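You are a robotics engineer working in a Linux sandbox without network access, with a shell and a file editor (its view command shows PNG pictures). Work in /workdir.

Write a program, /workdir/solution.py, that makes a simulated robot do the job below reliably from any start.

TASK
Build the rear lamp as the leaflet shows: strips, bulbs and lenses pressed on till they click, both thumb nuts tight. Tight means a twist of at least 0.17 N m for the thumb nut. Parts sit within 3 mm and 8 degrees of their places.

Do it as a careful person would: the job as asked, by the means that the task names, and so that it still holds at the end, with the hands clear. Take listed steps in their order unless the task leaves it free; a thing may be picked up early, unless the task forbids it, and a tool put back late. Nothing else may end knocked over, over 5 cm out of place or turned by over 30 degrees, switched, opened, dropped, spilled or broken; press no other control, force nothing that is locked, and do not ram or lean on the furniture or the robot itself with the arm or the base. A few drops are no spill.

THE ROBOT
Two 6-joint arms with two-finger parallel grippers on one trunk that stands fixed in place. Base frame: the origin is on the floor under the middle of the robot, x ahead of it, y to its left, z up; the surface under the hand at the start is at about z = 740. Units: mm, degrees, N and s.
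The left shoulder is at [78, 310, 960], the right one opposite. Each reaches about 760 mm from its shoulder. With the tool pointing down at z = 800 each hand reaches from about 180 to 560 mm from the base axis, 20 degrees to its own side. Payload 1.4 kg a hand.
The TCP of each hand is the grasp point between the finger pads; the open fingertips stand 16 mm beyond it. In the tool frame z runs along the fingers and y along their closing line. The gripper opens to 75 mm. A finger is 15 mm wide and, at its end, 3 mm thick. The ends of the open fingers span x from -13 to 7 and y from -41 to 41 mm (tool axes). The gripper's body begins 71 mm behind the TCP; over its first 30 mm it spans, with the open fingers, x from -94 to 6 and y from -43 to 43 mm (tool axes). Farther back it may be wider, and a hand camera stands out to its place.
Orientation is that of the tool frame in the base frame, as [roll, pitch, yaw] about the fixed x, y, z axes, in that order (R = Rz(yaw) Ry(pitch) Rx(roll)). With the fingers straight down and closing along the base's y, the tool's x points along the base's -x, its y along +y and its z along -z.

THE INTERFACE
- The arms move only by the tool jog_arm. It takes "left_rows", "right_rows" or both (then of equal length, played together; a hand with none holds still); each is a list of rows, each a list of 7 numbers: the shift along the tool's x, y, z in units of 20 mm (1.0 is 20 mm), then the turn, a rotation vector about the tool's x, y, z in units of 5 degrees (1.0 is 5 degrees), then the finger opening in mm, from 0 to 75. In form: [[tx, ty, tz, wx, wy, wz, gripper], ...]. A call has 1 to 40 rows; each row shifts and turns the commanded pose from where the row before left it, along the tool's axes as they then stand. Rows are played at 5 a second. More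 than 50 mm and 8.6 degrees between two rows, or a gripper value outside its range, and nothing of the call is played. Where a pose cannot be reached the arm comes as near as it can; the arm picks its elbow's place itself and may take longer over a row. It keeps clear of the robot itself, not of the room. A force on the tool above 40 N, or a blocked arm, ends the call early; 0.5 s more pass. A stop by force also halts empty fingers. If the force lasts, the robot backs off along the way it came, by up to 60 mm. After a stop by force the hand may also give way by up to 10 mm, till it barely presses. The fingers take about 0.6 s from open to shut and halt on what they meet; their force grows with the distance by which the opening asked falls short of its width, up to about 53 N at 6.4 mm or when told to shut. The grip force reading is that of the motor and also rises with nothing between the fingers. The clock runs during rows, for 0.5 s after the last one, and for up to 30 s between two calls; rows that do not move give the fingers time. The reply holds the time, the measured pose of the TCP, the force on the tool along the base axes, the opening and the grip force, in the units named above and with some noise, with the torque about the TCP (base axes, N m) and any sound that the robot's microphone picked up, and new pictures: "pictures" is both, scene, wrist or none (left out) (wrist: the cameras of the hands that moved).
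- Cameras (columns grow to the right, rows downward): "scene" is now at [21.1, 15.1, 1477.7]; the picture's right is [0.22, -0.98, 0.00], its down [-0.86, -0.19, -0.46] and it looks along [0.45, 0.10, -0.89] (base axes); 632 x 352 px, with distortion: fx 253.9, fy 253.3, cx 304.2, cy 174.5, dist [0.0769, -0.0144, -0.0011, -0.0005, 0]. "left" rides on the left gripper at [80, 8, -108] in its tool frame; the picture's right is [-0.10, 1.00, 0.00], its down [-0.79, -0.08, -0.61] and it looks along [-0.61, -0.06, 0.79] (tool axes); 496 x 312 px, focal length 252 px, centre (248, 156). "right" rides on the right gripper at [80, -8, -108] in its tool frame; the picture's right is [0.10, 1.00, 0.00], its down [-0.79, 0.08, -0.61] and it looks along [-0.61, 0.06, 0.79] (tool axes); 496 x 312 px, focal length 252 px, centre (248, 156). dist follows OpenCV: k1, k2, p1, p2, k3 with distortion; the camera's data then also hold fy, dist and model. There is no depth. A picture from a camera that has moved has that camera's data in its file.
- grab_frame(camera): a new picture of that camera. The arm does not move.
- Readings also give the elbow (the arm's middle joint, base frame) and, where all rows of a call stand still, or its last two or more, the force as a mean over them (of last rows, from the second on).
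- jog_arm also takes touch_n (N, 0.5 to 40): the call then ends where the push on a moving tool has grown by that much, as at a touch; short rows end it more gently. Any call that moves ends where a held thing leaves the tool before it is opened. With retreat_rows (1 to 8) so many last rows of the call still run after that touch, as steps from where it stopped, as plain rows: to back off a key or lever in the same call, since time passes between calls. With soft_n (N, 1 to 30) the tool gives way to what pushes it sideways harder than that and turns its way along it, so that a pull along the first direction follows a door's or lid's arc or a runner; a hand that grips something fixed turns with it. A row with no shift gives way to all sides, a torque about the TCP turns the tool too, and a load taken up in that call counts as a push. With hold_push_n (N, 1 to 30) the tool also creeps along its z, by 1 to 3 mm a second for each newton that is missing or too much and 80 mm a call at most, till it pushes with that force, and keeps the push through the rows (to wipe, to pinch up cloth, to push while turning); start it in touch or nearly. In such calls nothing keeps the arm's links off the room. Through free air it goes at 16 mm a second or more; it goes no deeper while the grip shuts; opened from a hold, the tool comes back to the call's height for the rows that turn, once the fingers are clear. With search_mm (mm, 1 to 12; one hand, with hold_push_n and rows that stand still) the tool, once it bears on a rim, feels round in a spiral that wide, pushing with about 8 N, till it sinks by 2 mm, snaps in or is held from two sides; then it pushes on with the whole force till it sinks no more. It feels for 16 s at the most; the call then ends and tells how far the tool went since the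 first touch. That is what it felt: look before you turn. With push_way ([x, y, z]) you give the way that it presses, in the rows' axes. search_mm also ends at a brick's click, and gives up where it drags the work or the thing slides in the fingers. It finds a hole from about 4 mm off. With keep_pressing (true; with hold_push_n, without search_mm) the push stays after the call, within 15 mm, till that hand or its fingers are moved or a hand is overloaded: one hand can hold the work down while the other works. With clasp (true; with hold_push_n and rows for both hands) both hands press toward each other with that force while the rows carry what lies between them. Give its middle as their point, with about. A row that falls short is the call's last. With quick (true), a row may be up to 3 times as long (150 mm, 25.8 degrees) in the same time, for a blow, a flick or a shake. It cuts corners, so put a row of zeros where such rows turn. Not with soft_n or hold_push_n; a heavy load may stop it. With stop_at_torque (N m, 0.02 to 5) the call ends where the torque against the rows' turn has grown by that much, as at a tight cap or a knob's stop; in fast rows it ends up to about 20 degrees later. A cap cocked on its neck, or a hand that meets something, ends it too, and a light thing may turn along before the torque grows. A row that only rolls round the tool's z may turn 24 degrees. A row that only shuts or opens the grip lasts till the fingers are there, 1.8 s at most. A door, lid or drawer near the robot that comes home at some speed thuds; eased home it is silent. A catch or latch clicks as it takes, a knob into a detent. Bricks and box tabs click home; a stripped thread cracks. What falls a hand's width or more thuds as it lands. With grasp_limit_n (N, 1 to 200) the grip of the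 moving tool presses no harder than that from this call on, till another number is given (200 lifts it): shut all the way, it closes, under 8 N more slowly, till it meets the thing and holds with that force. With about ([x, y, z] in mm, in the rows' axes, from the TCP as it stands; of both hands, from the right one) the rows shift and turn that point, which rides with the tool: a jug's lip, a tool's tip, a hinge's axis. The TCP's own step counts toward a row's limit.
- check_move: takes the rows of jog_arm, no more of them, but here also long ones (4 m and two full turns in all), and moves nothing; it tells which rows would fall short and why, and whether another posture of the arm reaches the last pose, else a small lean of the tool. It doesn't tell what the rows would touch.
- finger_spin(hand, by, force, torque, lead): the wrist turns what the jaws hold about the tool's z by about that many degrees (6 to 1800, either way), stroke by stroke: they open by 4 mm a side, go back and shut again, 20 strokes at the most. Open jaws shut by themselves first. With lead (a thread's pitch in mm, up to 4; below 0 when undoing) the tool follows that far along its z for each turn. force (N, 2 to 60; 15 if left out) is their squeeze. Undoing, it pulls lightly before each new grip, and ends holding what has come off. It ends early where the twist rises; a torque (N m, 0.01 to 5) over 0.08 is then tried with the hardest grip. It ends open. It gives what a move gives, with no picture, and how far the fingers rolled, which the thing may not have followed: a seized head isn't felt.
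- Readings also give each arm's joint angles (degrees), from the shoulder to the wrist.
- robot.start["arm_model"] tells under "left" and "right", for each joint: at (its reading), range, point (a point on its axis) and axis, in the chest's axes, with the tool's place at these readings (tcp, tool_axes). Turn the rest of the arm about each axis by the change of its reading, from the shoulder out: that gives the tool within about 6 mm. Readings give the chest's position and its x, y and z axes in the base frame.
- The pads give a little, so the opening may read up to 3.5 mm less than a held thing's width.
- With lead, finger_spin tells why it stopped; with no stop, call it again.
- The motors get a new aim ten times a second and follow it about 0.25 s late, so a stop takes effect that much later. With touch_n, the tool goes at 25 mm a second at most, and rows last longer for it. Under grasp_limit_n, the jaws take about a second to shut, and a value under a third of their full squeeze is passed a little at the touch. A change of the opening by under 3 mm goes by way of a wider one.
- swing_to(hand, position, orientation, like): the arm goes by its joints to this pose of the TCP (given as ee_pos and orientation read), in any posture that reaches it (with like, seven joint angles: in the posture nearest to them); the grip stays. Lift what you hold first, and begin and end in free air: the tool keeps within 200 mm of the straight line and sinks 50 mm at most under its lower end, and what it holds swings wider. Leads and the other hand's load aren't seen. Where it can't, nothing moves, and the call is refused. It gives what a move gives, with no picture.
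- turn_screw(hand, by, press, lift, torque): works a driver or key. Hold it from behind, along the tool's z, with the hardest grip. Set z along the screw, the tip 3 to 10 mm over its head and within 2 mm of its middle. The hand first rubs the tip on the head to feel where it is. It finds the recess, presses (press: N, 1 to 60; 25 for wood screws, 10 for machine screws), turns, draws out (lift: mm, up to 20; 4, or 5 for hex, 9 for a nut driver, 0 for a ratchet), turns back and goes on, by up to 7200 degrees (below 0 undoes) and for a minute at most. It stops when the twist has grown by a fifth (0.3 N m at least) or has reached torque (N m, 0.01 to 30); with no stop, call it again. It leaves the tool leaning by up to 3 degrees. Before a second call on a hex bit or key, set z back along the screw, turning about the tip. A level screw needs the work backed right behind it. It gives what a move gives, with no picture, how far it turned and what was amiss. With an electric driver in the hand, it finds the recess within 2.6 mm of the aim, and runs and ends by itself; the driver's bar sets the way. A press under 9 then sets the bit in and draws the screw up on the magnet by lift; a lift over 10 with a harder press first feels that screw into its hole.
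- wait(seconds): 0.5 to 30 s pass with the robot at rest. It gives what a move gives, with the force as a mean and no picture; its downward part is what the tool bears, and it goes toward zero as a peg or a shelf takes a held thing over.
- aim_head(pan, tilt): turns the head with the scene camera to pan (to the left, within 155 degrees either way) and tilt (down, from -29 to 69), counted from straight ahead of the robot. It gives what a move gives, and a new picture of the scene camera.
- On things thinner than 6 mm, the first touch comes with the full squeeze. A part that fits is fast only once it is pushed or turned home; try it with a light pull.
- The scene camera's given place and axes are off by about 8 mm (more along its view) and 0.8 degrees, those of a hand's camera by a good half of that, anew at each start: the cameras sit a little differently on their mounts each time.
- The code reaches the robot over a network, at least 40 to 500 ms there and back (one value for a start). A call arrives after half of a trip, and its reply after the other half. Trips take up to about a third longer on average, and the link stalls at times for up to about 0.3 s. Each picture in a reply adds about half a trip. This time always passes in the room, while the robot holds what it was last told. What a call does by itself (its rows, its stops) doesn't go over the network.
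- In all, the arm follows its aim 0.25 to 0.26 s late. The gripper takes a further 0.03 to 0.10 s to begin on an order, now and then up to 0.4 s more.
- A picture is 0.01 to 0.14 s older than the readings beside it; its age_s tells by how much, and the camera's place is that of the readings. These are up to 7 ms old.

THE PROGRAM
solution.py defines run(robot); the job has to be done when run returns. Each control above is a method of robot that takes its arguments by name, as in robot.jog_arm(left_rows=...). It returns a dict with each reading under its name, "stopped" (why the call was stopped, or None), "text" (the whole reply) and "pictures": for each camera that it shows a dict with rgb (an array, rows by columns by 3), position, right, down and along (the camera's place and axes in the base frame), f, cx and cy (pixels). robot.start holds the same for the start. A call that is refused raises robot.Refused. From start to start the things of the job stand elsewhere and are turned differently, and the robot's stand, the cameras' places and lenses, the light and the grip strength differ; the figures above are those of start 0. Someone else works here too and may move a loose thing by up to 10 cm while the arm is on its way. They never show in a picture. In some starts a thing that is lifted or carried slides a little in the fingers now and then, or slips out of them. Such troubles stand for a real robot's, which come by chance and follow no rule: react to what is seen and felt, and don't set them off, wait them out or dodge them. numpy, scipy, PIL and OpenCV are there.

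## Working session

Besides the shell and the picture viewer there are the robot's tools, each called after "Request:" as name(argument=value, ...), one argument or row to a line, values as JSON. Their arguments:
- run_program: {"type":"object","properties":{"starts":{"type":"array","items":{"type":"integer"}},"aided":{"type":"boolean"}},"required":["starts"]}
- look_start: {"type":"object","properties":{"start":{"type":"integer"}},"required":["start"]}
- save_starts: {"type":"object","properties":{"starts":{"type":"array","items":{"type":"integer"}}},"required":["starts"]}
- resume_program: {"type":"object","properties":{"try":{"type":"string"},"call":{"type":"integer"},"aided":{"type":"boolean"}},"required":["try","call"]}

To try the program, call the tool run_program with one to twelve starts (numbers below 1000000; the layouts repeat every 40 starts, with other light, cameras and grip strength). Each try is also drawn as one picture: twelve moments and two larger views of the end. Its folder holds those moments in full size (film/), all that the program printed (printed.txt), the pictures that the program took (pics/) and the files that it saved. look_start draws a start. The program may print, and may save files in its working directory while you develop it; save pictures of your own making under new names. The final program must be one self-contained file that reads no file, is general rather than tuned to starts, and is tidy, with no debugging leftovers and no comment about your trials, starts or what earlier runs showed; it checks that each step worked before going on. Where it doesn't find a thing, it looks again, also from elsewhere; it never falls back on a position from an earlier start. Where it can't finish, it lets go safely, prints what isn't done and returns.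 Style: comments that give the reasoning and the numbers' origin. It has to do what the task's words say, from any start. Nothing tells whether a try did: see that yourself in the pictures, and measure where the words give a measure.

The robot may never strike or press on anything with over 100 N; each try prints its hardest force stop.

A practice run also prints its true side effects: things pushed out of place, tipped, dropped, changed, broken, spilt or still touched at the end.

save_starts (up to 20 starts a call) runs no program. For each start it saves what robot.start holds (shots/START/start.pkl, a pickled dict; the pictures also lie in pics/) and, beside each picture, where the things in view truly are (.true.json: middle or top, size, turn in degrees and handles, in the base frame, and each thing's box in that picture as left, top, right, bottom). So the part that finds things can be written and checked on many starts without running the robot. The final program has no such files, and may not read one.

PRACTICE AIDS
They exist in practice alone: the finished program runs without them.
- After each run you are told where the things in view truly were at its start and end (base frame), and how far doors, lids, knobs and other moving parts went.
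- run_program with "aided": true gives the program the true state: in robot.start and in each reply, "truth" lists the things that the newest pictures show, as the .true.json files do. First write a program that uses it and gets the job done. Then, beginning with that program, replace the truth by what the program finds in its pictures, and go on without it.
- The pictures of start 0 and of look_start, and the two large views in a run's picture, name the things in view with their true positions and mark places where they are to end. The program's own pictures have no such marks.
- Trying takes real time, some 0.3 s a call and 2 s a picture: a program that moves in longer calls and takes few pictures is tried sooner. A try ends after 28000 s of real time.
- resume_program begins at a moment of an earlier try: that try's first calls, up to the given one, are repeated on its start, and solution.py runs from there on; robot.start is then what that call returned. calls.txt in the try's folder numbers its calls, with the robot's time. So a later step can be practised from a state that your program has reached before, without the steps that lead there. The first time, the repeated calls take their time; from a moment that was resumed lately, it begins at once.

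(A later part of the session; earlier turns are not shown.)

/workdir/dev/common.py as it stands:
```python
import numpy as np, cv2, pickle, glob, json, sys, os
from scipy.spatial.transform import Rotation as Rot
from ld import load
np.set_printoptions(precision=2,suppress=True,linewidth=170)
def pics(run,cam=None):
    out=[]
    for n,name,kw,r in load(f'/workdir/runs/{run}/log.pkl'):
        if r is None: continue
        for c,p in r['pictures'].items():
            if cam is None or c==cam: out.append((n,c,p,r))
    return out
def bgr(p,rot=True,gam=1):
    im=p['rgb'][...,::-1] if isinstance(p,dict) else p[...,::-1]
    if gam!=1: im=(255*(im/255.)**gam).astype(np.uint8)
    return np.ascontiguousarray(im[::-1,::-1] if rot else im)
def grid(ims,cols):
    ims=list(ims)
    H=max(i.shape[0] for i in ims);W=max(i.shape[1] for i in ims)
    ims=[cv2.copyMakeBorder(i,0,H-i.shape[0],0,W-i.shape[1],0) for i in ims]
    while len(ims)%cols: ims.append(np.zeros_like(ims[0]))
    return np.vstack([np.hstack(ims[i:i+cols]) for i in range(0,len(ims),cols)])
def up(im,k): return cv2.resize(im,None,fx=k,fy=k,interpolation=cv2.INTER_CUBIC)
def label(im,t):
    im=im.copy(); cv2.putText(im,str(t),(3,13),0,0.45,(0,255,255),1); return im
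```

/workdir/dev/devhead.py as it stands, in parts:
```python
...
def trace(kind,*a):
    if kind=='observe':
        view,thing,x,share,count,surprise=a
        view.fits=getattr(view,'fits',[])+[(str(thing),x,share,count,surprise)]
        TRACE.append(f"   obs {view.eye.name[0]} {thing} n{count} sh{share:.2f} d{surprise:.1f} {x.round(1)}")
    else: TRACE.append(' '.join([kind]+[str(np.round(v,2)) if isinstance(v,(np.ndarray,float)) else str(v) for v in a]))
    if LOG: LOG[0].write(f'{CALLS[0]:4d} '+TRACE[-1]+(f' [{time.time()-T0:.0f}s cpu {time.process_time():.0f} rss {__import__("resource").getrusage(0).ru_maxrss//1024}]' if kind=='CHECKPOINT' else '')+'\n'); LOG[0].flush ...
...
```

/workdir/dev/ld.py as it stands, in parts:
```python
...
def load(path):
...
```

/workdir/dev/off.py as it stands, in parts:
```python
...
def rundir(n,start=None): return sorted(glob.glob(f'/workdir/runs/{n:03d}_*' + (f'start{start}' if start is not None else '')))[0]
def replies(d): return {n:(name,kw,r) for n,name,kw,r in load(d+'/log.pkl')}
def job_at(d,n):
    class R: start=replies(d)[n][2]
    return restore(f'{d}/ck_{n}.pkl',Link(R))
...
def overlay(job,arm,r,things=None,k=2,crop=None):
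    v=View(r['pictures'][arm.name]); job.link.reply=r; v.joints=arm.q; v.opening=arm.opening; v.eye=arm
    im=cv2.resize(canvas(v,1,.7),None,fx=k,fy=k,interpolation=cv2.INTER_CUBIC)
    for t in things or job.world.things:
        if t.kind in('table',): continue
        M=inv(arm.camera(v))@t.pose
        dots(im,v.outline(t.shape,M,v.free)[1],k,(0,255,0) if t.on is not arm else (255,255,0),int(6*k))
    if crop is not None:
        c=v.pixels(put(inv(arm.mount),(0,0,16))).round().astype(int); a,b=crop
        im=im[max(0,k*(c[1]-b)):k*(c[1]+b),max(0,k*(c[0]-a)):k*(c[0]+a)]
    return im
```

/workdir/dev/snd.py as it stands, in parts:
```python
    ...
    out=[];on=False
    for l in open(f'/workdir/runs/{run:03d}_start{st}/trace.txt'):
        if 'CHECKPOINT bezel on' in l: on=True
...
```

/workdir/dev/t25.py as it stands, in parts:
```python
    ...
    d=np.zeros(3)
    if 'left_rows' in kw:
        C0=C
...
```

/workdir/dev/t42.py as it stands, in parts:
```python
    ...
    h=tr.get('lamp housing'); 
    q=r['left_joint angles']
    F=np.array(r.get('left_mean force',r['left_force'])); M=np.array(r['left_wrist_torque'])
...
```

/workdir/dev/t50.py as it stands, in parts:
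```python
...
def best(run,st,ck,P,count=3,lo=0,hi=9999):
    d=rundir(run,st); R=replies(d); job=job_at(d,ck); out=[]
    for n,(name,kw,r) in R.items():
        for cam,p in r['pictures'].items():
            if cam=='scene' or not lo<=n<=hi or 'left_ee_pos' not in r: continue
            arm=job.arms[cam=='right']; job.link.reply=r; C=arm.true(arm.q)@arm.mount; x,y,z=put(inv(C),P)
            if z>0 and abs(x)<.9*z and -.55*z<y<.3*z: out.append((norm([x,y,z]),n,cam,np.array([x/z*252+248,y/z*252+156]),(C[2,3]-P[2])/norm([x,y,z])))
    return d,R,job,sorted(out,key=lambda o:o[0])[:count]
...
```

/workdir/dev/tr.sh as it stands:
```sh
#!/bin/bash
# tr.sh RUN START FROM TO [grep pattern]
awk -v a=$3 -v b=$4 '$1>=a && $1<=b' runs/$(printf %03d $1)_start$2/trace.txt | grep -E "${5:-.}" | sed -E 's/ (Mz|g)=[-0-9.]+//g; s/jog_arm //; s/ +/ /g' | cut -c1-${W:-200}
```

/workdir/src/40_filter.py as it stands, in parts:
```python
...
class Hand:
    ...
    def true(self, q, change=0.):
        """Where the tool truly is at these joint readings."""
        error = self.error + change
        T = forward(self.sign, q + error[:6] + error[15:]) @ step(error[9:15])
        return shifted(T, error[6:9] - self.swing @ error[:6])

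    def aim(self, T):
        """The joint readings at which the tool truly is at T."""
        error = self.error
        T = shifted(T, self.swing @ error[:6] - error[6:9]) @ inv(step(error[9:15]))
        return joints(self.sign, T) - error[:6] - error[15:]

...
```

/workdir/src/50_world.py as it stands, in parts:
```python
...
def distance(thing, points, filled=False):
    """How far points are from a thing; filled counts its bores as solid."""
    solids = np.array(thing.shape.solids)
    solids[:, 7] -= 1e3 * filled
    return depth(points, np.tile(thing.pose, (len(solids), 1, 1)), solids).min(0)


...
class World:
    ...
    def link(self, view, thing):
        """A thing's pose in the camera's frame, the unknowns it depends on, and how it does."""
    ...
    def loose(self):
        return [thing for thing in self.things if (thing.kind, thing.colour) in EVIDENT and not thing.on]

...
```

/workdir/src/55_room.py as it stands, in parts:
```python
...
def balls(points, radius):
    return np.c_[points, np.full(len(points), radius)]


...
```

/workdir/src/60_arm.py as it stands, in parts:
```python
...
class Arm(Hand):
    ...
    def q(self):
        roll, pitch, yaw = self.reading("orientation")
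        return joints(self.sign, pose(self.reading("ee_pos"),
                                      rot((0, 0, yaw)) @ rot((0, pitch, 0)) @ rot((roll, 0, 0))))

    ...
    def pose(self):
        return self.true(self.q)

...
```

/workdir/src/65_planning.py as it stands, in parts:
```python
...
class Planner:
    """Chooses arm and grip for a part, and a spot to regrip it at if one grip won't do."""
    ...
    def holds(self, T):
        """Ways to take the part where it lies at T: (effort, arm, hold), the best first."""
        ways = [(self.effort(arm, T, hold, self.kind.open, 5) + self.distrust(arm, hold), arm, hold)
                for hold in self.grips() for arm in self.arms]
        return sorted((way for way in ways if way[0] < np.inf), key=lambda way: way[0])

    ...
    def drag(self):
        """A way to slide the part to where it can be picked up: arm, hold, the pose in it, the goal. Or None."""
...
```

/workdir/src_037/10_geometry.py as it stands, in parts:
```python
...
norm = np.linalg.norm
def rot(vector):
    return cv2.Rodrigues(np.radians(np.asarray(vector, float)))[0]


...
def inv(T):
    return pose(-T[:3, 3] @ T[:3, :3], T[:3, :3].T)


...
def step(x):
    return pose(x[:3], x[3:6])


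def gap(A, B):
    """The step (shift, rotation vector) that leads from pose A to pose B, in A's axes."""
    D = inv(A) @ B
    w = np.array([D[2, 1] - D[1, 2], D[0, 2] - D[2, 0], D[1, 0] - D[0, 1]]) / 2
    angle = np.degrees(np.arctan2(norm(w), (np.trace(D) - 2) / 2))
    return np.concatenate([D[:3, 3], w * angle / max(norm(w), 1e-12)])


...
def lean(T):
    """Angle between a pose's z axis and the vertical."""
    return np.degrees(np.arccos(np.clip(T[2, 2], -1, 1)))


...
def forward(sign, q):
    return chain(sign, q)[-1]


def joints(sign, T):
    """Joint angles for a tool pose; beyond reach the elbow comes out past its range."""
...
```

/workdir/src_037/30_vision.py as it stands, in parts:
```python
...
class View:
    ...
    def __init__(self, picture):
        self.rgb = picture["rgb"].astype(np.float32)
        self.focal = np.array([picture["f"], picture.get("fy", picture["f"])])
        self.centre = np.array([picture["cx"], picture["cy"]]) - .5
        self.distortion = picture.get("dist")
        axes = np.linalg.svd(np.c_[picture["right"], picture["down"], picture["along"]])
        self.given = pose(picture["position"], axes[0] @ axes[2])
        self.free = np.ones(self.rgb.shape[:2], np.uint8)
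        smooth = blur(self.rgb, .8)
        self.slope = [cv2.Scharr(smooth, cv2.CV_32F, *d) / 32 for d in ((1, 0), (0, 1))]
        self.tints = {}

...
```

View /workdir/v/a.png

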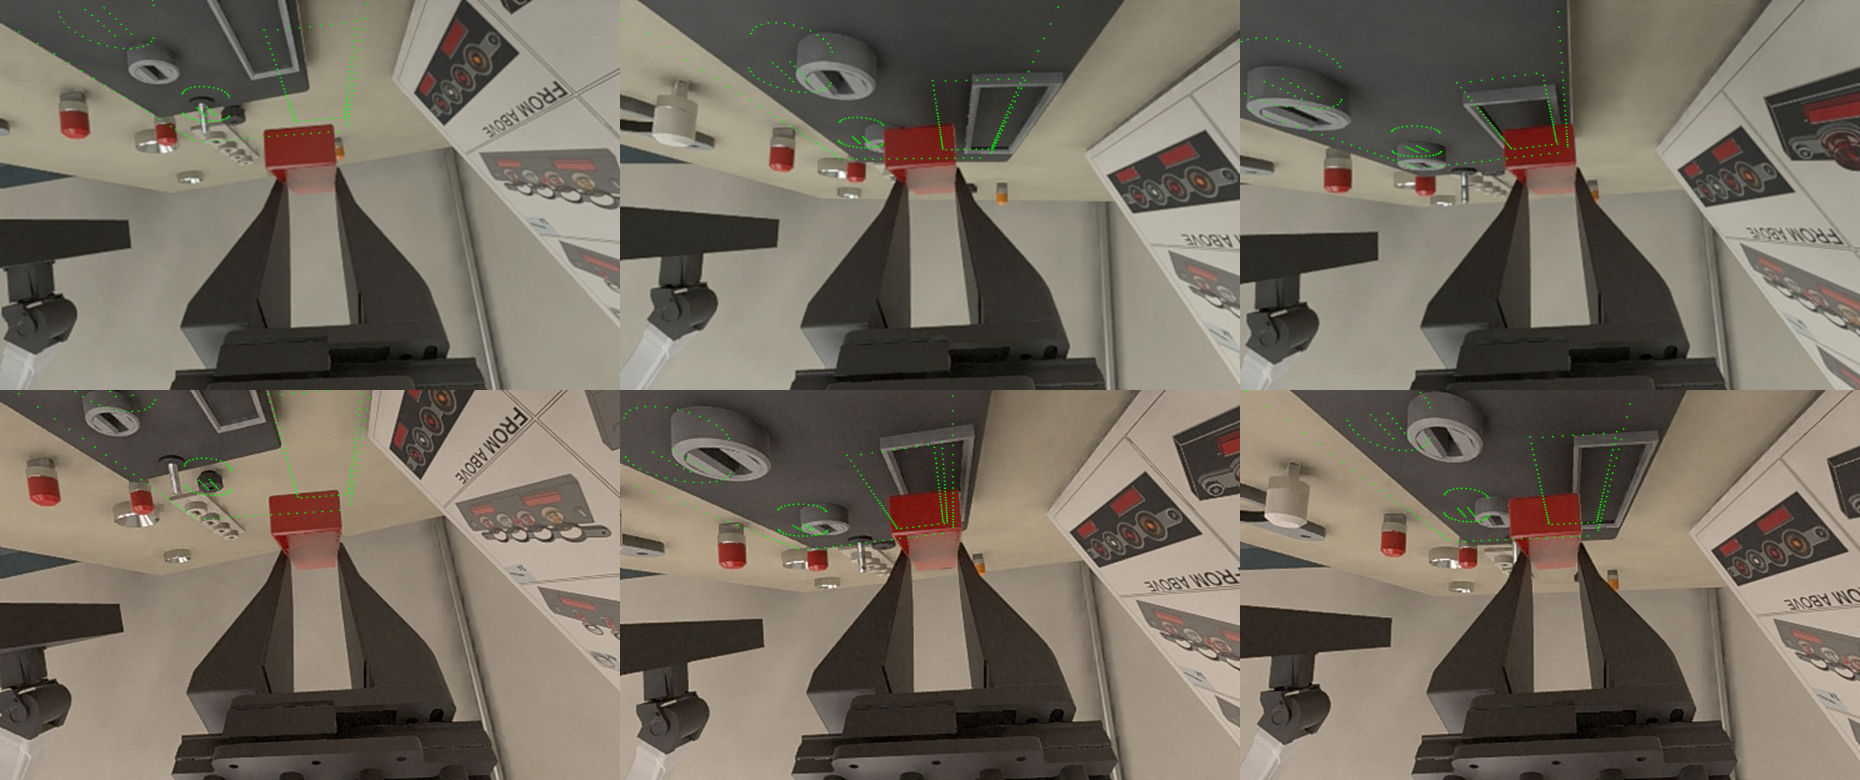

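```bash
cd /workdir/dev; export OMP_NUM_THREADS=1; cat > t80.py <<'E'
from off import *
for run,st,ck,calls in ((43,203,32,(55,56,57,58,59,60,61,72,73,101,102)),(37,123,35,(58,59,60,61,93,94))):
  d=rundir(run,st); R=replies(d); job=job_at(d,ck); arm=job.arms[0]
  for n in calls:
    r=R[n][2]; job.link.reply=r; p=r['pictures'].get('left')
    extra=''
    if p:
        G=pose(p['position'],np.c_[p['right'],p['down'],p['along']]); extra=f"age {p.get('age_s')} cam-in-tool {(inv(forward(1,arm.q))@G)[:3,3].round(1)}"
    print(n,len(R[n][1].get('left_rows',[])),r['t'],np.delete(r['left_joint angles'],2),arm.q.round(1),r['left_ee_pos'],extra,[l[:90] for l in r['text'].split('\n') if 'reach' in l or 'block' in l or 'moving' in l])
print(R[59][2]['text'])
E
python t80.py
```

```text
55 2 134.4 [ 42.7  42.2  97.6  31.5  43.2 -73.1] [ 42.7  42.2  97.7  31.5  43.3 -73. ] [307.0, -53.7, 789.0]  []
56 16 138.3 [ 10.5  72.6  30.9  69.6  42.9 -74.7] [ 10.5  72.6  30.8  69.6  43.  -74.6] [573.0, 110.3, 822.0] age 0.032 cam-in-tool [  79.5    8.2 -107.4] []
57 3 139.9 [ 10.3  70.   26.1  77.5  43.  -76.2] [ 10.3  69.9  26.3  77.3  43.  -76.1] [567.0, 113.8, 865.5] age 0.035 cam-in-tool [  79.6    8.3 -107.6] []
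58 3 141.2 [ 10.2  74.7  29.9  73.4  43.1 -76.2] [ 10.2  74.8  29.7  73.5  43.1 -76.3] [559.5, 116.3, 807.0] age 0.034 cam-in-tool [  79.3    8.3 -107.6] []
59 5 143.0 [ 10.4  82.6  14.7  74.2  42.9 -75.6] [ 10.3  82.2  15.5  73.8  42.9 -75.6] [588.3, 109.2, 804.8] age 0.034 cam-in-tool [  79.3    8.1 -107.7] []
60 1 143.9 [ 10.7  74.5  33.3  64.8  42.5 -75.2] [ 10.7  74.3  33.7  64.5  42.4 -75.2] [576.0, 106.5, 795.8]  []
61 6 145.7 [ 11.   75.5  29.9  67.1  43.8 -74. ] [ 11.   75.3  30.4  66.8  43.8 -74. ] [576.8, 107.3, 799.1]  []
72 2 162.1 [ 10.9  71.5  30.4  69.9  43.8 -74.2] [ 10.9  71.3  30.7  69.7  43.8 -74.2] [575.0, 108.5, 833.1] age 0.052 cam-in-tool [  79.3    8.4 -107.8] []
73 5 163.9 [ 10.5  80.3  20.2  73.6  43.6 -75. ] [ 10.5  80.1  20.6  73.4  43.6 -75. ] [577.3, 111.3, 798.9] age 0.023 cam-in-tool [  79.7    8.4 -107.5] []
101 16 213.9 [-5.4 68.2 34.  78.6 88.4 85.9] [-5.4 68.3 33.9 78.6 88.5 86. ] [573.2, 300.1, 825.7] age 0.027 cam-in-tool [  80.4    7.6 -107.8] []
102 6 215.9 [-5.2 68.5 41.7 73.  88.  85.6] [-5.2 68.5 41.8 73.  87.9 85.6] [561.7, 295.4, 790.0] age 0.025 cam-in-tool [  80.2    7.3 -107.8] []
58 2 152.1 [ 39.6  21.  138.7  -9.6  54.4 -41.2] [ 39.6  21.  138.7  -9.6  54.4 -41.2] [274.9, 27.0, 784.8]  []
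59 19 156.8 [ 10.5  75.5  25.   73.1  42.5 -74.9] [ 10.5  75.6  24.9  73.1  42.5 -74.9] [574.2, 108.9, 822.9] age 0.043 cam-in-tool [  79.5    7.1 -107.6] []
60 4 158.6 [ 10.3  75.1  30.5  65.2  42.6 -75.8] [ 10.3  75.3  30.1  65.5  42.5 -75.8] [585.9, 108.9, 803.4] age 0.038 cam-in-tool [  79.9    6.5 -107.6] []
61 1 159.9 [ 10.4  73.7  34.   63.8  42.8 -75.2] [ 10.4  73.5  34.4  63.5  42.8 -75.1] [580.2, 109.6, 799.2]  []
93 3 210.8 [ 10.6  75.5  26.2  74.   45.6 -75.6] [ 10.6  75.7  25.8  74.2  45.6 -75.7] [568.7, 117.4, 812.5] age 0.045 cam-in-tool [  79.6    6.8 -107.2] []
94 3 212.5 [  9.9  73.1  34.5  63.7  39.9 -75.7] [  9.9  73.1  34.6  63.6  39.9 -75.6] [580.4, 107.2, 807.2] age 0.036 cam-in-tool [  79.7    7.2 -107.5] []
t: 156.8
left_ee_pos: [574.2, 108.9, 822.9]
left_orientation: [-173.0, 47.4, 94.8]
left_force: [6.3, -0.5, -0.4]
left_mean force: [4.29, -0.39, -1.29]
left_wrist_torque: [0.03, 0.02, 0.02]
left_opening: 22.8
left_grip_force: 45.9
left_joint angles: [10.5, 75.5, 0.0, 25.0, 73.1, 42.5, -74.9]
left_elbow: [331.0, 249.9, 1026.1]
right_ee_pos: [322.8, -296.1, 1181.5]
right_orientation: [-174.9, 57.5, -174.2]
right_force: [1.0, -0.4, -0.5]
right_mean force: [0.24, -0.44, -0.35]
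right_wrist_torque: [-0.01, 0.0, 0.02]
right_opening: 32.1
right_grip_force: 0.0
right_joint angles: [2.9, -30.1, 0.0, 94.8, 57.7, 92.7, -1.6]
right_elbow: [-52.0, -305.9, 1188.0]
left joints allow a turn about the tool's z of: [40.0, 0.0]
chest position: [0.1, 0.0, 960.1]
chest axes: [[1.0, 0.0, 0.0], [0.0, 1.0, 0.0], [0.0, 0.0, 1.0]]
head pan, tilt: [19.9, 61.9]
```

```bash
cd /workdir/dev; export OMP_NUM_THREADS=1; cat > t81.py <<'E'
from off import *
import pickle
def P(r,n):
    a,b,c=r[n+'_orientation']; return pose(r[n+'_ee_pos'],rot((0,0,c))@rot((0,b,0))@rot((a,0,0)))
D=[]
for d in sorted(glob.glob('/workdir/runs/043_*')+glob.glob('/workdir/runs/037_*')):
    L=list(load(d+'/log.pkl')); C={n:P(L[0][3],n) for n in('left','right')}
    for k,name,kw,r in L[1:]:
        for n in C:
            if n+'_rows' not in kw: continue
            for row in kw[n+'_rows']: C[n]=C[n]@step(np.array(row[:6])*(20,20,20,5,5,5))
            M=P(r,n)
            if r['stopped'] or 'out of reach' in r['text']: C[n]=M; continue
            g=gap(C[n],M); F=norm(r.get(n+'_mean force',r[n+'_force']))
            D.append([int(d.split('start')[1]),k,n=='left',norm(g[:3]),norm(g[3:]),F,*np.delete(r[n+'_joint angles'],2),r[n+'_opening'],r[n+'_grip_force'],len(kw[n+'_rows'])])
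D=np.array(D); np.save('dev.npy',D)
E
python t81.py; python - <<'E'
import numpy as np
np.set_printoptions(precision=1,suppress=True,linewidth=160)
D=np.load('/workdir/dev/dev.npy'); print(len(D),np.percentile(D[:,3],[50,90,99]),np.percentile(D[:,4],[50,90,99]))
for s in np.unique(D[:,0]):
    E=D[D[:,0]==s]; j=np.abs(np.diff(E[:,4])); bad=E[1:][(j>1.5)&(E[1:,2]==E[:-1,2])&(E[1:,5]<8)]
    print(int(s),len(E),np.median(E[:,4]).round(1),len(bad),[(int(b[1]),b[7:12].round().astype(int).tolist()) for b in bad[:4]])
E=D[(D[:,0]==123)]; print(E[(E[:,1]>56)&(E[:,1]<72)][:,[1,3,4,5,7,8,9,10,11,14]])
E
```

```text
12638 [ 2.7  6.1 14.4] [0.4 1.1 2.8]
46 787 0.4 5 [(242, [25, 148, -39, 68, -20]), (669, [53, 69, 58, 87, 71]), (703, [57, 59, 61, 97, 73]), (709, [47, 80, 53, 88, 107])]
123 1751 0.9 27 [(93, [76, 26, 74, 46, -76]), (97, [79, 27, 65, 42, -76]), (116, [76, 32, 64, 39, -76]), (180, [22, 150, -39, 92, 1])]
124 787 0.3 4 [(679, [44, 87, 52, 90, 73]), (709, [34, 105, 43, 90, 84]), (715, [38, 97, 46, 90, 110]), (725, [40, 94, 49, 90, 100])]
127 326 0.3 0 []
145 903 0.4 3 [(777, [52, 68, 52, 101, 75]), (815, [54, 67, 52, 101, 73]), (829, [53, 68, 56, 100, 102])]
147 245 0.2 0 []
148 808 0.5 4 [(712, [30, 110, 41, 93, 67]), (744, [33, 106, 43, 92, 82]), (750, [25, 119, 38, 93, 109]), (764, [27, 115, 39, 93, 93])]
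156 559 0.3 0 []
172 847 0.4 4 [(739, [39, 94, 43, 90, 79]), (775, [40, 92, 44, 90, 77]), (781, [35, 101, 40, 91, 111]), (785, [36, 100, 40, 91, 108])]
181 4 0.4 0 []
201 620 0.3 2 [(610, [32, 108, 39, 91, 71]), (685, [37, 98, 44, 91, 64])]
202 695 0.3 1 [(689, [52, 71, 55, 91, 52])]
203 225 1.0 4 [(84, [56, 68, 18, 82, -10]), (158, [80, 22, 85, 88, 86]), (171, [83, 16, 88, 89, 85]), (178, [49, 81, 59, 90, -6])]
207 616 0.3 2 [(613, [51, 70, 45, 100, 59]), (678, [48, 77, 46, 91, 67])]
213 292 0.2 0 []
217 84 0.3 0 []
221 735 0.4 4 [(629, [34, 102, 40, 89, 74]), (685, [48, 79, 50, 88, 77]), (811, [33, 104, 39, 89, 79]), (845, [48, 79, 50, 89, 79])]
222 662 0.3 2 [(670, [48, 78, 53, 91, 65]), (718, [64, 47, 69, 82, -73])]
223 281 0.3 0 []
227 363 0.3 0 []
229 729 0.4 2 [(749, [54, 66, 59, 90, -61]), (823, [36, 101, 44, 92, 59])]
233 319 0.5 0 []
[[ 57.    0.8   0.2   4.1  26.1 138.  -14.7  54.8 -40.1   2. ]
 [ 58.    1.1   0.6   2.7  21.  138.7  -9.6  54.4 -41.2   2. ]
 [ 59.    4.8   1.5   4.5  75.5  25.   73.1  42.5 -74.9  19. ]
 [ 60.    5.2   0.9   6.3  75.1  30.5  65.2  42.6 -75.8   4. ]
 [ 61.    7.8   1.6   2.9  73.7  34.   63.8  42.8 -75.2   1. ]
 [ 62.    3.6   0.7   2.7  75.2  32.7  65.8  42.9 -75.3   8. ]
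 [ 63.    6.9   1.5   6.5  77.1  29.4  66.6  42.3 -75.3   6. ]
 [ 64.    8.9   1.5   6.4  76.6  30.4  66.1  42.2 -75.4   6. ]
 [ 65.   11.    1.6   9.   76.5  30.9  65.8  42.  -75.3   5. ]
 [ 66.    9.6   1.8   7.6  77.5  28.7  66.8  41.7 -75.4   2. ]
 [ 67.    1.3   0.5   7.   78.9  25.7  70.5  41.7 -75.5   2. ]
 [ 68.   14.3   2.8   8.9  75.2  30.7  66.   42.  -75.9   1. ]
 [ 69.   10.3   2.8   6.4  77.7  28.1  68.5  41.7 -76.1   9. ]
 [ 70.   13.8   3.1   6.7  79.   25.8  69.   41.7 -76.2   6. ]
 [ 71.   14.2   3.7  13.   77.1  30.1  67.4  40.7 -76.4   5. ]]
```

```bash
cd /workdir; python - <<'E'
import numpy as np
np.set_printoptions(precision=1,suppress=True,linewidth=160)
D=np.load('/workdir/dev/dev.npy')
S=D[(D[:,8]<48)]
for s in np.unique(S[:,0]):
    E=S[S[:,0]==s]; groups=np.split(E,np.flatnonzero(np.diff(E[:,1])>6)+1)
    for G in groups:
        if len(G)>=6 and np.median(G[:,9])>35: print(int(s),int(G[0,1]),len(G),'lr'[1-int(G[0,2])],'q',np.median(G[:,6:12],0).round(),'dev',np.median(G[:,3]).round(1),np.median(G[:,4]).round(1),'jitter',np.median(abs(np.diff(G[:,4]))).round(2))
E
W=125 dev/tr.sh 43 203 101 125 ' l [0-9]|lower' | sed -E 's/t=[0-9.]+ //' | head -24; ls runs/043_start203/film | head -20
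```

```text
46 43 11 l q [ 16.  66.  46.  69.  88. -80.] dev 1.6 0.4 jitter 0.06
46 60 7 l q [  -6.   65.   47.   69.   88. -102.] dev 2.4 0.2 jitter 0.1
46 172 15 l q [-14.  66.  46.  68.  88.  -6.] dev 4.8 0.3 jitter 0.04
46 350 15 l q [-14.  66.  40.  75.  88.  -6.] dev 5.0 0.2 jitter 0.05
46 599 8 l q [-15.  62.  46.  71.  88.   8.] dev 2.2 0.6 jitter 0.1
46 762 18 l q [-15.  62.  47.  70.  88.   8.] dev 4.7 0.3 jitter 0.06
46 813 9 l q [-15.  62.  47.  71.  88.   8.] dev 5.7 0.2 jitter 0.01
123 36 6 r q [10. 69. 44. 70. 90. 96.] dev 2.3 0.3 jitter 0.12
123 59 121 l q [ 10.  76.  32.  65.  41. -76.] dev 4.1 1.0 jitter 0.4
123 195 98 l q [ 11.  76.  31.  62.  45. -73.] dev 6.7 1.3 jitter 0.39
123 308 44 l q [ 10.  74.  35.  60.  44. -73.] dev 2.3 0.4 jitter 0.26
123 366 48 l q [ 11.  76.  32.  58.  46. -72.] dev 5.3 0.8 jitter 0.34
123 420 44 l q [-6. 69. 39. 72. 87. 86.] dev 5.1 0.9 jitter 0.16
123 520 6 l q [-24.  75.  32.  68.  90.   3.] dev 3.7 0.5 jitter 0.2
123 564 30 l q [-2. 72. 33. 79. 88. -0.] dev 2.8 0.3 jitter 0.12
123 781 16 l q [15. 64. 43. 68. 90.  2.] dev 2.3 0.3 jitter 0.04
123 855 13 l q [ 33.  72.  34.  64. 115.  57.] dev 6.2 1.1 jitter 1.21
123 954 10 l q [ 31.  68.  36.  56. 112.  43.] dev 10.9 1.2 jitter 0.3
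123 1014 10 l q [ 31.  69.  33.  57. 113.  43.] dev 12.1 1.0 jitter 0.21
123 1074 12 l q [ 31.  71.  34.  56. 110.  40.] dev 8.6 1.5 jitter 0.24
123 1134 7 l q [ 32.  68.  39.  58. 112.  47.] dev 4.5 1.0 jitter 0.26
123 1196 7 l q [ 32.  67.  41.  57. 112.  47.] dev 4.7 0.8 jitter 0.25
123 1256 7 l q [ 32.  68.  42.  57. 112.  47.] dev 3.8 0.7 jitter 0.16
123 1316 7 l q [ 32.  68.  40.  57. 112.  46.] dev 4.4 0.7 jitter 0.36
123 1376 7 l q [ 32.  69.  41.  58. 112.  47.] dev 2.7 1.0 jitter 0.14
123 1438 7 l q [ 32.  68.  40.  56. 112.  46.] dev 3.0 0.8 jitter 0.25
123 1498 8 l q [ 32.  68.  39.  58. 112.  45.] dev 5.5 0.9 jitter 0.2
123 1558 8 l q [ 32.  69.  39.  58. 112.  46.] dev 6.4 1.0 jitter 0.3
123 1618 9 l q [ 32.  68.  38.  57. 113.  43.] dev 17.6 2.0 jitter 0.52
123 1678 8 l q [ 32.  69.  36.  57. 112.  46.] dev 6.5 1.2 jitter 0.66
123 1738 9 l q [ 32.  70.  33.  61. 111.  45.] dev 8.5 1.5 jitter 0.31
123 1798 8 l q [ 32.  68.  38.  57. 112.  45.] dev 7.7 1.0 jitter 0.17
123 1858 8 l q [ 32.  68.  39.  58. 111.  46.] dev 5.8 1.1 jitter 0.18
123 1920 8 l q [ 32.  69.  39.  57. 112.  46.] dev 8.1 1.2 jitter 0.3
123 1980 9 l q [ 31.  68.  37.  57. 111.  44.] dev 9.4 1.3 jitter 0.11
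123 2040 9 l q [ 32.  67.  36.  58. 113.  43.] dev 20.9 1.8 jitter 0.34
123 2100 10 l q [ 31.  68.  36.  57. 112.  42.] dev 17.0 1.5 jitter 0.35
123 2220 6 l q [ 35.  71.  36.  58. 125.  58.] dev 11.5 1.3 jitter 0.3
123 2280 6 l q [ 35.  72.  34.  60. 125.  60.] dev 10.1 1.3 jitter 0.56
124 94 6 l q [-44.  70.  42.  70.  91.  59.] dev 1.4 0.3 jitter 0.06
124 116 6 r q [10. 68. 46. 60. 88. -5.] dev 1.7 0.1 jitter 0.06
124 420 6 l q [32. 71. 40. 71. 90. 74.] dev 4.1 0.3 jitter 0.07
127 140 14 r q [ 32.  72.  40.  52. 100.  27.] dev 1.8 0.2 jitter 0.08
147 36 13 r q [ 11.  50.  45.  74.  90. -51.] dev 1.5 0.4 jitter 0.14
147 170 15 r q [41. 69. 41. 72. 90. 40.] dev 1.4 0.2 jitter 0.06
148 137 6 l q [-79.  71.  39.  71.  92.  87.] dev 4.0 0.4 jitter 0.11
201 39 8 r q [ 19.  56.  46.  78.  88. -54.] dev 2.1 0.2 jitter 0.07
201 107 13 r q [ 59.  68.  41.  56.  77. -34.] dev 1.5 0.2 jitter 0.05
202 305 6 l q [-45.  66.  43.  58.  91.   3.] dev 2.2 0.2 jitter 0.14
203 33 6 r q [10. 68. 45. 69. 90. 96.] dev 2.0 0.2 jitter 0.17
203 56 26 l q [ 11.  77.  28.  70.  43. -75.] dev 3.7 0.7 jitter 0.35
203 101 61 l q [-5. 72. 34. 74. 88. 85.] dev 6.2 1.1 jitter 0.22
203 192 40 l q [-5. 72. 33. 74. 88. 85.] dev 10.2 1.7 jitter 0.32
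213 167 6 l q [ 65.  68.  44.  66.  87. -39.] dev 2.3 0.1 jitter 0.08
221 292 12 r q [ 52.  64.  45.  40. 100.  16.] dev 1.5 0.2 jitter 0.04
222 44 9 r q [28. 51. 42. 77. 91. 50.] dev 1.6 0.3 jitter 0.14
222 141 6 l q [ 47.  71.  40.  69.  91. 107.] dev 2.0 0.2 jitter 0.05
222 186 15 l q [27. 70. 38. 71. 92. -4.] dev 3.5 0.2 jitter 0.04
222 325 19 r q [ 41.  67.  40.  66. 118.  71.] dev 2.0 0.3 jitter 0.04
222 562 42 r q [ 30.  64.  46.  75.  90. -32.] dev 2.4 0.4 jitter 0.23
222 674 18 r q [ 32.  64.  46.  71.  82. -82.] dev 4.2 1.7 jitter 0.18
227 152 16 r q [41. 71. 35. 75. 90. 40.] dev 1.8 0.3 jitter 0.08
229 188 6 l q [65. 68. 44. 68. 92.  3.] dev 3.4 0.4 jitter 0.1
229 232 8 l q [-37.  68.  45.  69.  92.  65.] dev 2.1 0.6 jitter 0.04
229 419 6 l q [ 2. 68. 41. 72. 92.  2.] dev 3.2 0.5 jitter 0.1
229 484 15 l q [37. 63. 45. 73. 92.  5.] dev 4.4 0.5 jitter 0.09
229 529 6 l q [47. 69. 43. 68. 92. 88.] dev 4.5 0.5 jitter 0.12
233 70 6 l q [-31.  72.  39.  72.  90. -26.] dev 3.4 0.7 jitter 0.08
233 144 6 l q [ 50.  70.  42.  70.  90. 100.] dev 5.5 0.8 jitter 0.14
233 205 10 l q [-6. 50. 45. 74. 90.  5.] dev 5.5 0.8 jitter 0.29
233 300 7 l q [20. 56. 44. 78. 90. 54.] dev 6.1 0.7 jitter 0.17
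 101 l 16 p=[573.2, 300.1, 825.7] F=[7.4, 1.2, -1.3] o=23.1
 102 l 6 p=[561.7, 295.4, 790.0] F=[-5.8, 0.2, 10.0] o=23.1
 103 l 2 p=[572.0, 291.7, 783.3] F=[6.7, 0.9, -2.2] o=23.1
 104 l 11 p=[585.6, 293.6, 797.3] F=[1.07, 0.15, -0.25] o=23.1
 104 lower 8.5 [-0.2 -6.44 12.61 -1.24 -0. 0.04] -0.25
 105 l 6 p=[584.7, 293.9, 795.1] F=[-4.75, -0.17, 0.3] o=23.1
 105 lower 5.5 [ 0.17 -5.5 10.57 -1.44 0.01 0.04] 0.3
 106 l 5 p=[584.2, 292.9, 792.3] F=[-1.45, 0.43, 0.45] o=23.1
 106 lower 2.5 [-0.85 -4.76 7.81 -1.44 0.02 -0.06] 0.45
 107 l 5 p=[584.1, 293.5, 791.0] F=[-2.63, 0.84, 2.11] o=23.1
 107 lower -0.5 [-0.18 -4.65 6.59 -1.54 -0.08 0.05] 2.11
 108 l 5 p=[584.6, 294.1, 788.0] F=[0.03, 0.37, 3.43] o=23.1
 108 lower -3.5 [ 0.43 -4.95 3.55 -1.54 -0.09 0.05] 3.43
 109 l 5 p=[583.8, 293.7, 786.8] F=[-2.9, 0.86, 5.95] o=23.1
 109 lower -6.5 [ 0.03 -4.09 2.45 -1.64 0.02 0.05] 5.95
 110 l 2 p=[584.5, 294.4, 789.9] F=[-2.4, -0.6, 0.0] o=23.1
 111 l 3 p=[587.6, 295.0, 799.5] F=[1.9, -0.4, -0.5] o=23.1
 112 l 1 p=[581.0, 293.8, 796.2] F=[6.1, 1.3, -1.6] o=23.1
 113 l 5 p=[584.8, 293.6, 796.9] F=[0.89, 0.39, -0.37] o=23.1
 113 lower 8.5 [-0.1 -5.6 12.25 -1.15 -0.2 -0.06] -0.37
 114 l 6 p=[584.3, 293.7, 796.2] F=[-6.75, -0.24, 0.7] o=23.1
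 114 lower 5.5 [-0.02 -5.27 11.78 -1.64 0.02 0.05] 0.7
 115 l 5 p=[583.0, 293.4, 792.2] F=[-1.78, 0.15, -0.04] o=23.1
 115 lower 2.5 [-0.25 -3.59 7.81 -1.44 0.01 0.04] -0.04
00_0s.png
01_14s.png
02_42s.png
03_69s.png
04_94s.png
05_120s.png
06_162s.png
07_204s.png
08_254s.png
09_320s.png
10_399s.png
11_494s.png
```

```bash
cd /workdir/dev; export OMP_NUM_THREADS=1; cat > t82.py <<'E'
from off import *
import off
d=rundir(43,233); R=replies(d); job=job_at(d,164); w=job.world; arm=job.arms[0]
b=[t for t in w.loose() if (t.kind,t.colour)==('bulb','orange')][0]; b.T=pose((242.3,2.1,740))
job.link.reply=R[182][2]; T=forward(1,arm.q); out=[]
for row in R[183][1]['left_rows']:
    T=T@step(np.array(row[:6])*(20,20,20,5,5,5)); q=joints(1,T); B=arm.balls(q,31); c=distance(b,B[:,:3])-B[:,3]
    out.append(f'{arm.true(q)[:3,3].round().astype(int)}:{c.min():.0f}#{c.argmin()}')
print(*out)
job.link.reply=R[183][2]; print('err',job.arms[0].error[:9].round(1),job.arms[1].error[:9].round(1))
cv2.imwrite('/workdir/v/a.png',overlay(job,arm,R[183][2],None,2))
g0=guard_room
for st,ck,kind in ((217,58,'strip'),(227,351,'bezel'),(201,None,'bezel')):
  d=rundir(43,st)
  if not ck: ck=max(c for c in [int(l.split()[0]) for l in open(d+'/trace.txt') if 'lens on' in l])
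  for m in (0,3.3,5):
    job=job_at(d,ck); w=job.world; off.guard_room=lambda s,q:g0(s,q)-m
    p=[t for t in w.loose() if t.kind==kind][0]; pl=Planner(w,job.arms,p); H=pl.holds(p.pose); D=pl.drag()
    f=lambda a,h:f"{a.name} u{h[0,3]:.0f} tilt{180-lean(h):.0f} g{g0(a.sign,a.aim(p.pose@h)):.1f} cam{(p.pose@h@a.mount)[:3,3].round()}"
    print(st,m,len(H),[f(a,h) for e,a,h in H[:2]],D and f(*D[:2]))
E
python t82.py
```

```text
[107 520 972]:440#8 [135 519 963]:439#8 [163 513 954]:439#8 [191 504 945]:438#8 [218 492 936]:437#8 [244 475 928]:435#8 [268 455 919]:434#8 [289 432 911]:423#61 [308 406 903]:399#61 [323 378 895]:372#61 [335 347 888]:344#61 [344 315 880]:314#61 [348 281 873]:283#61 [348 247 867]:251#61 [343 213 860]:217#61 [335 179 854]:184#61 [322 147 848]:149#65 [305 115 842]:114#65 [285  86 837]:82#65 [261  60 832]:56#65 [233  36 827]:45#11 [233  36 827]:45#11
err [-0.1  0.3  0.8 -2.4  0.2 -4.7 -1.2 -1.  -1.1] [ 0.4  0.3  0.  -1.1  1.8 -1.2  1.  -3.6 -1.5]
217 0 0 [] right u20 tilt0 g1.4 cam[ 140. -172.  867.]
217 3.3 0 [] left u6 tilt52 g11.3 cam[314. -69. 770.]
217 5 0 [] left u6 tilt52 g11.3 cam[314. -69. 770.]
227 0 5 ['right u-37 tilt0 g3.8 cam[154.  59. 857.]', 'left u-37 tilt0 g3.2 cam[143.  66. 863.]'] right u-37 tilt0 g4.5 cam[159.  56. 857.]
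227 3.3 0 [] right u-111 tilt0 g4.9 cam[163. -18. 858.]
227 5 0 [] None
201 0 15 ['left u-37 tilt0 g4.7 cam[177. 325. 869.]', 'left u37 tilt0 g2.3 cam[159. 282. 869.]'] left u37 tilt0 g6.5 cam[186. 258. 869.]
201 3.3 7 ['left u-37 tilt0 g11.1 cam[196. 336. 869.]', 'left u37 tilt0 g9.9 cam[174. 266. 869.]'] left u37 tilt0 g6.5 cam[186. 258. 869.]
201 5 6 ['left u-37 tilt0 g11.1 cam[196. 336. 869.]', 'left u37 tilt0 g9.9 cam[174. 266. 869.]'] left u-37 tilt0 g8.1 cam[183. 329. 869.]
```

View /workdir/v/a.png

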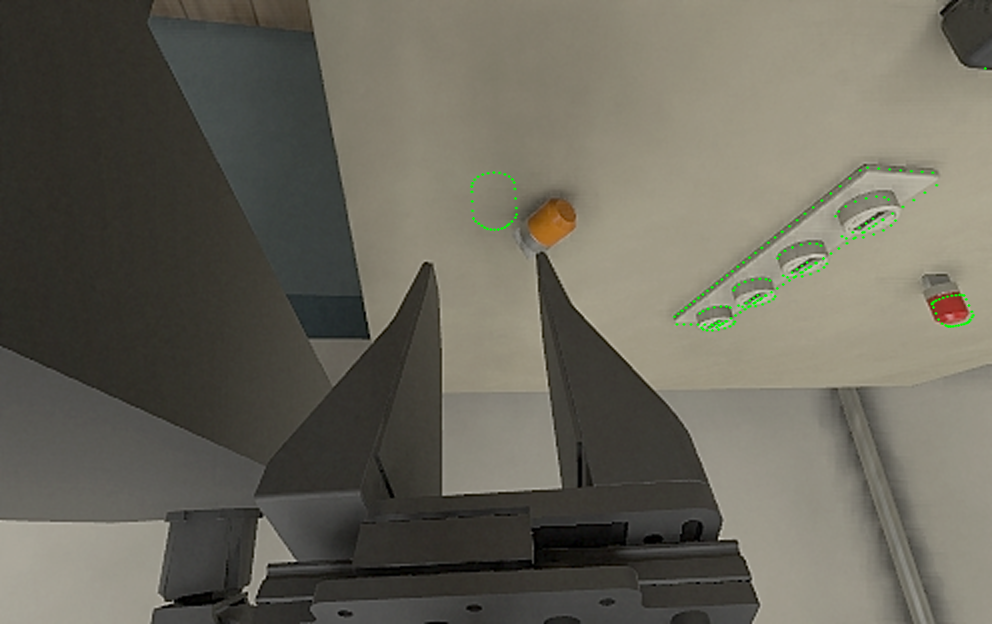

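```bash
cd /workdir; wc -l src/*; cat src/00_head* src/10_geometry*
```

```text
    11 src/00_head.py
   136 src/10_geometry.py
    95 src/20_shapes.py
   237 src/25_parts.py
   191 src/30_vision.py
   145 src/40_filter.py
   264 src/50_world.py
   117 src/55_room.py
   164 src/60_arm.py
   242 src/65_planning.py
   356 src/70_handling.py
   108 src/72_nuts.py
   161 src/75_search.py
   148 src/80_job.py
  2375 total
"""Builds the rear lamp: strips, reflector cups, bulbs, lenses, bezel, thumb nuts.

Lengths are in mm, angles in degrees, forces in N; a pose is a 4 x 4 matrix.
"""
from contextlib import contextmanager, suppress
from functools import lru_cache
from itertools import islice, product

import cv2
import numpy as np


# ---------------------------------------------------------------- geometry

UP = np.array([0., 0., 1.])
DOWN = np.diag([-1., 1., -1.])      # tool axes with the fingers straight down
norm = np.linalg.norm


def rot(vector):
    return cv2.Rodrigues(np.radians(np.asarray(vector, float)))[0]


def pose(point=(0, 0, 0), turn=(0, 0, 0)):
    T = np.eye(4)
    T[:3, :3] = turn if np.ndim(turn) == 2 else rot(turn)
    T[:3, 3] = point
    return T


def inv(T):
    return pose(-T[:3, 3] @ T[:3, :3], T[:3, :3].T)


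def put(T, points):
    return np.asarray(points, float) @ T[:3, :3].T + T[:3, 3]


def step(x):
    return pose(x[:3], x[3:6])


def gap(A, B):
    """The step (shift, rotation vector) that leads from pose A to pose B, in A's axes."""
    D = inv(A) @ B
    w = np.array([D[2, 1] - D[1, 2], D[0, 2] - D[2, 0], D[1, 0] - D[0, 1]]) / 2
    angle = np.degrees(np.arctan2(norm(w), (np.trace(D) - 2) / 2))
    return np.concatenate([D[:3, 3], w * angle / max(norm(w), 1e-12)])


def spin(yaw):
    return pose(turn=(0, 0, yaw))


def shifted(T, by):
    return pose(by) @ T


def raised(T, by):
    return shifted(T, (0, 0, by))


def heading(vector):
    return np.degrees(np.arctan2(vector[1], vector[0]))


def along(yaw):
    return np.array([np.cos(np.radians(yaw)), np.sin(np.radians(yaw)), 0.])


def wrap(angle, period=360):
    return (angle + period / 2) % period - period / 2


def lean(T):
    """Angle between a pose's z axis and the vertical."""
    return np.degrees(np.arccos(np.clip(T[2, 2], -1, 1)))


def apart(A, B):
    return norm(A[:2, 3] - B[:2, 3])


def tool_pose(point, yaw=0, tilt=0):
    """Fingers down, closing line level; tilt swings the fingertips forward, towards yaw."""
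    return pose(point, rot((0, 0, yaw)) @ rot((0, -tilt, 0)) @ DOWN)


def slopes(function, size, h=0.01):
    """Jacobian of a function of a vector, at zero."""
    f0 = function(np.zeros(size))
    return np.stack([(function(h * e) - f0) / h for e in np.eye(size)], -1)


# ---------------------------------------------------------------- kinematics
# Axes, link lengths and ranges are those of robot.start["arm_model"]. sign is +1 for the
# left arm and -1 for the right. The joints: turret, shoulder, elbow, wrist pitch, yaw, roll.

JOINT_LOW = np.array([-148., -88., 2., -88., 2., -118.])
JOINT_HIGH = np.array([173., 118., 175., 88., 178., 118.])
UPPER_ARM, FOREARM, FOREARM_BEND = 264., np.hypot(245, 60), np.degrees(np.arctan2(60, 245))
WRIST_LINK = 74.
WRIST_IN_TOOL = np.array([-44., 0., -166.3])


def shoulder(sign):
    return np.array([60., 300. * sign, 960.])


def chain(sign, q):
    """Poses of shoulder, elbow, wrist pitch joint, wrist centre and tool."""
    frames = [pose(shoulder(sign), (0, 0, -sign * q[0])) @ pose((20, 0, 0), (0, q[1], 0))]
    for link in (pose((0, 0, UPPER_ARM), (0, q[2] - 90, 0)),
                 pose((245, 0, 60), (0, q[3] - 90, 0)),
                 pose((0, 0, -WRIST_LINK), rot((sign * (q[4] - 90), 0, 0)) @ rot((0, 0, sign * q[5]))),
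                 pose(WRIST_IN_TOOL, DOWN)):
        frames.append(frames[-1] @ link)
    return frames


def forward(sign, q):
    return chain(sign, q)[-1]


def joints(sign, T):
    """Joint angles for a tool pose; beyond reach the elbow comes out past its range."""
    wrist = put(T, WRIST_IN_TOOL) - shoulder(sign)
    turret = heading(wrist)
    Q = rot((0, 0, -turret)) @ T[:3, :3] @ DOWN
    pitch = np.arctan2(Q[0, 2], Q[2, 2])
    r = norm(wrist[:2]) + WRIST_LINK * np.sin(pitch) - 20
    z = wrist[2] + WRIST_LINK * np.cos(pitch)
    d = np.hypot(r, z)
    at_shoulder, at_elbow = np.degrees(np.arccos(np.clip(
        [(UPPER_ARM ** 2 + d * d - FOREARM ** 2) / (2 * UPPER_ARM * d),
         (UPPER_ARM ** 2 + FOREARM ** 2 - d * d) / (2 * UPPER_ARM * FOREARM)], -1, 1)))
    upper = 90 - heading((r, z)) - at_shoulder
    elbow = 180 + FOREARM_BEND - at_elbow
    return np.array([-sign * turret, upper, elbow, wrap(np.degrees(pitch) - upper - elbow + 180),
                     90 - sign * np.degrees(np.arcsin(np.clip(Q[1, 2], -1, 1))),
                     sign * heading((Q[1, 1], Q[1, 0]))])


def joint_room(q):
    """Degrees left to the nearest joint limit; the elbow also has to stay bent by 10."""
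    return min((q - JOINT_LOW).min(), (JOINT_HIGH - q).min(), q[2] - FOREARM_BEND - 10)
```

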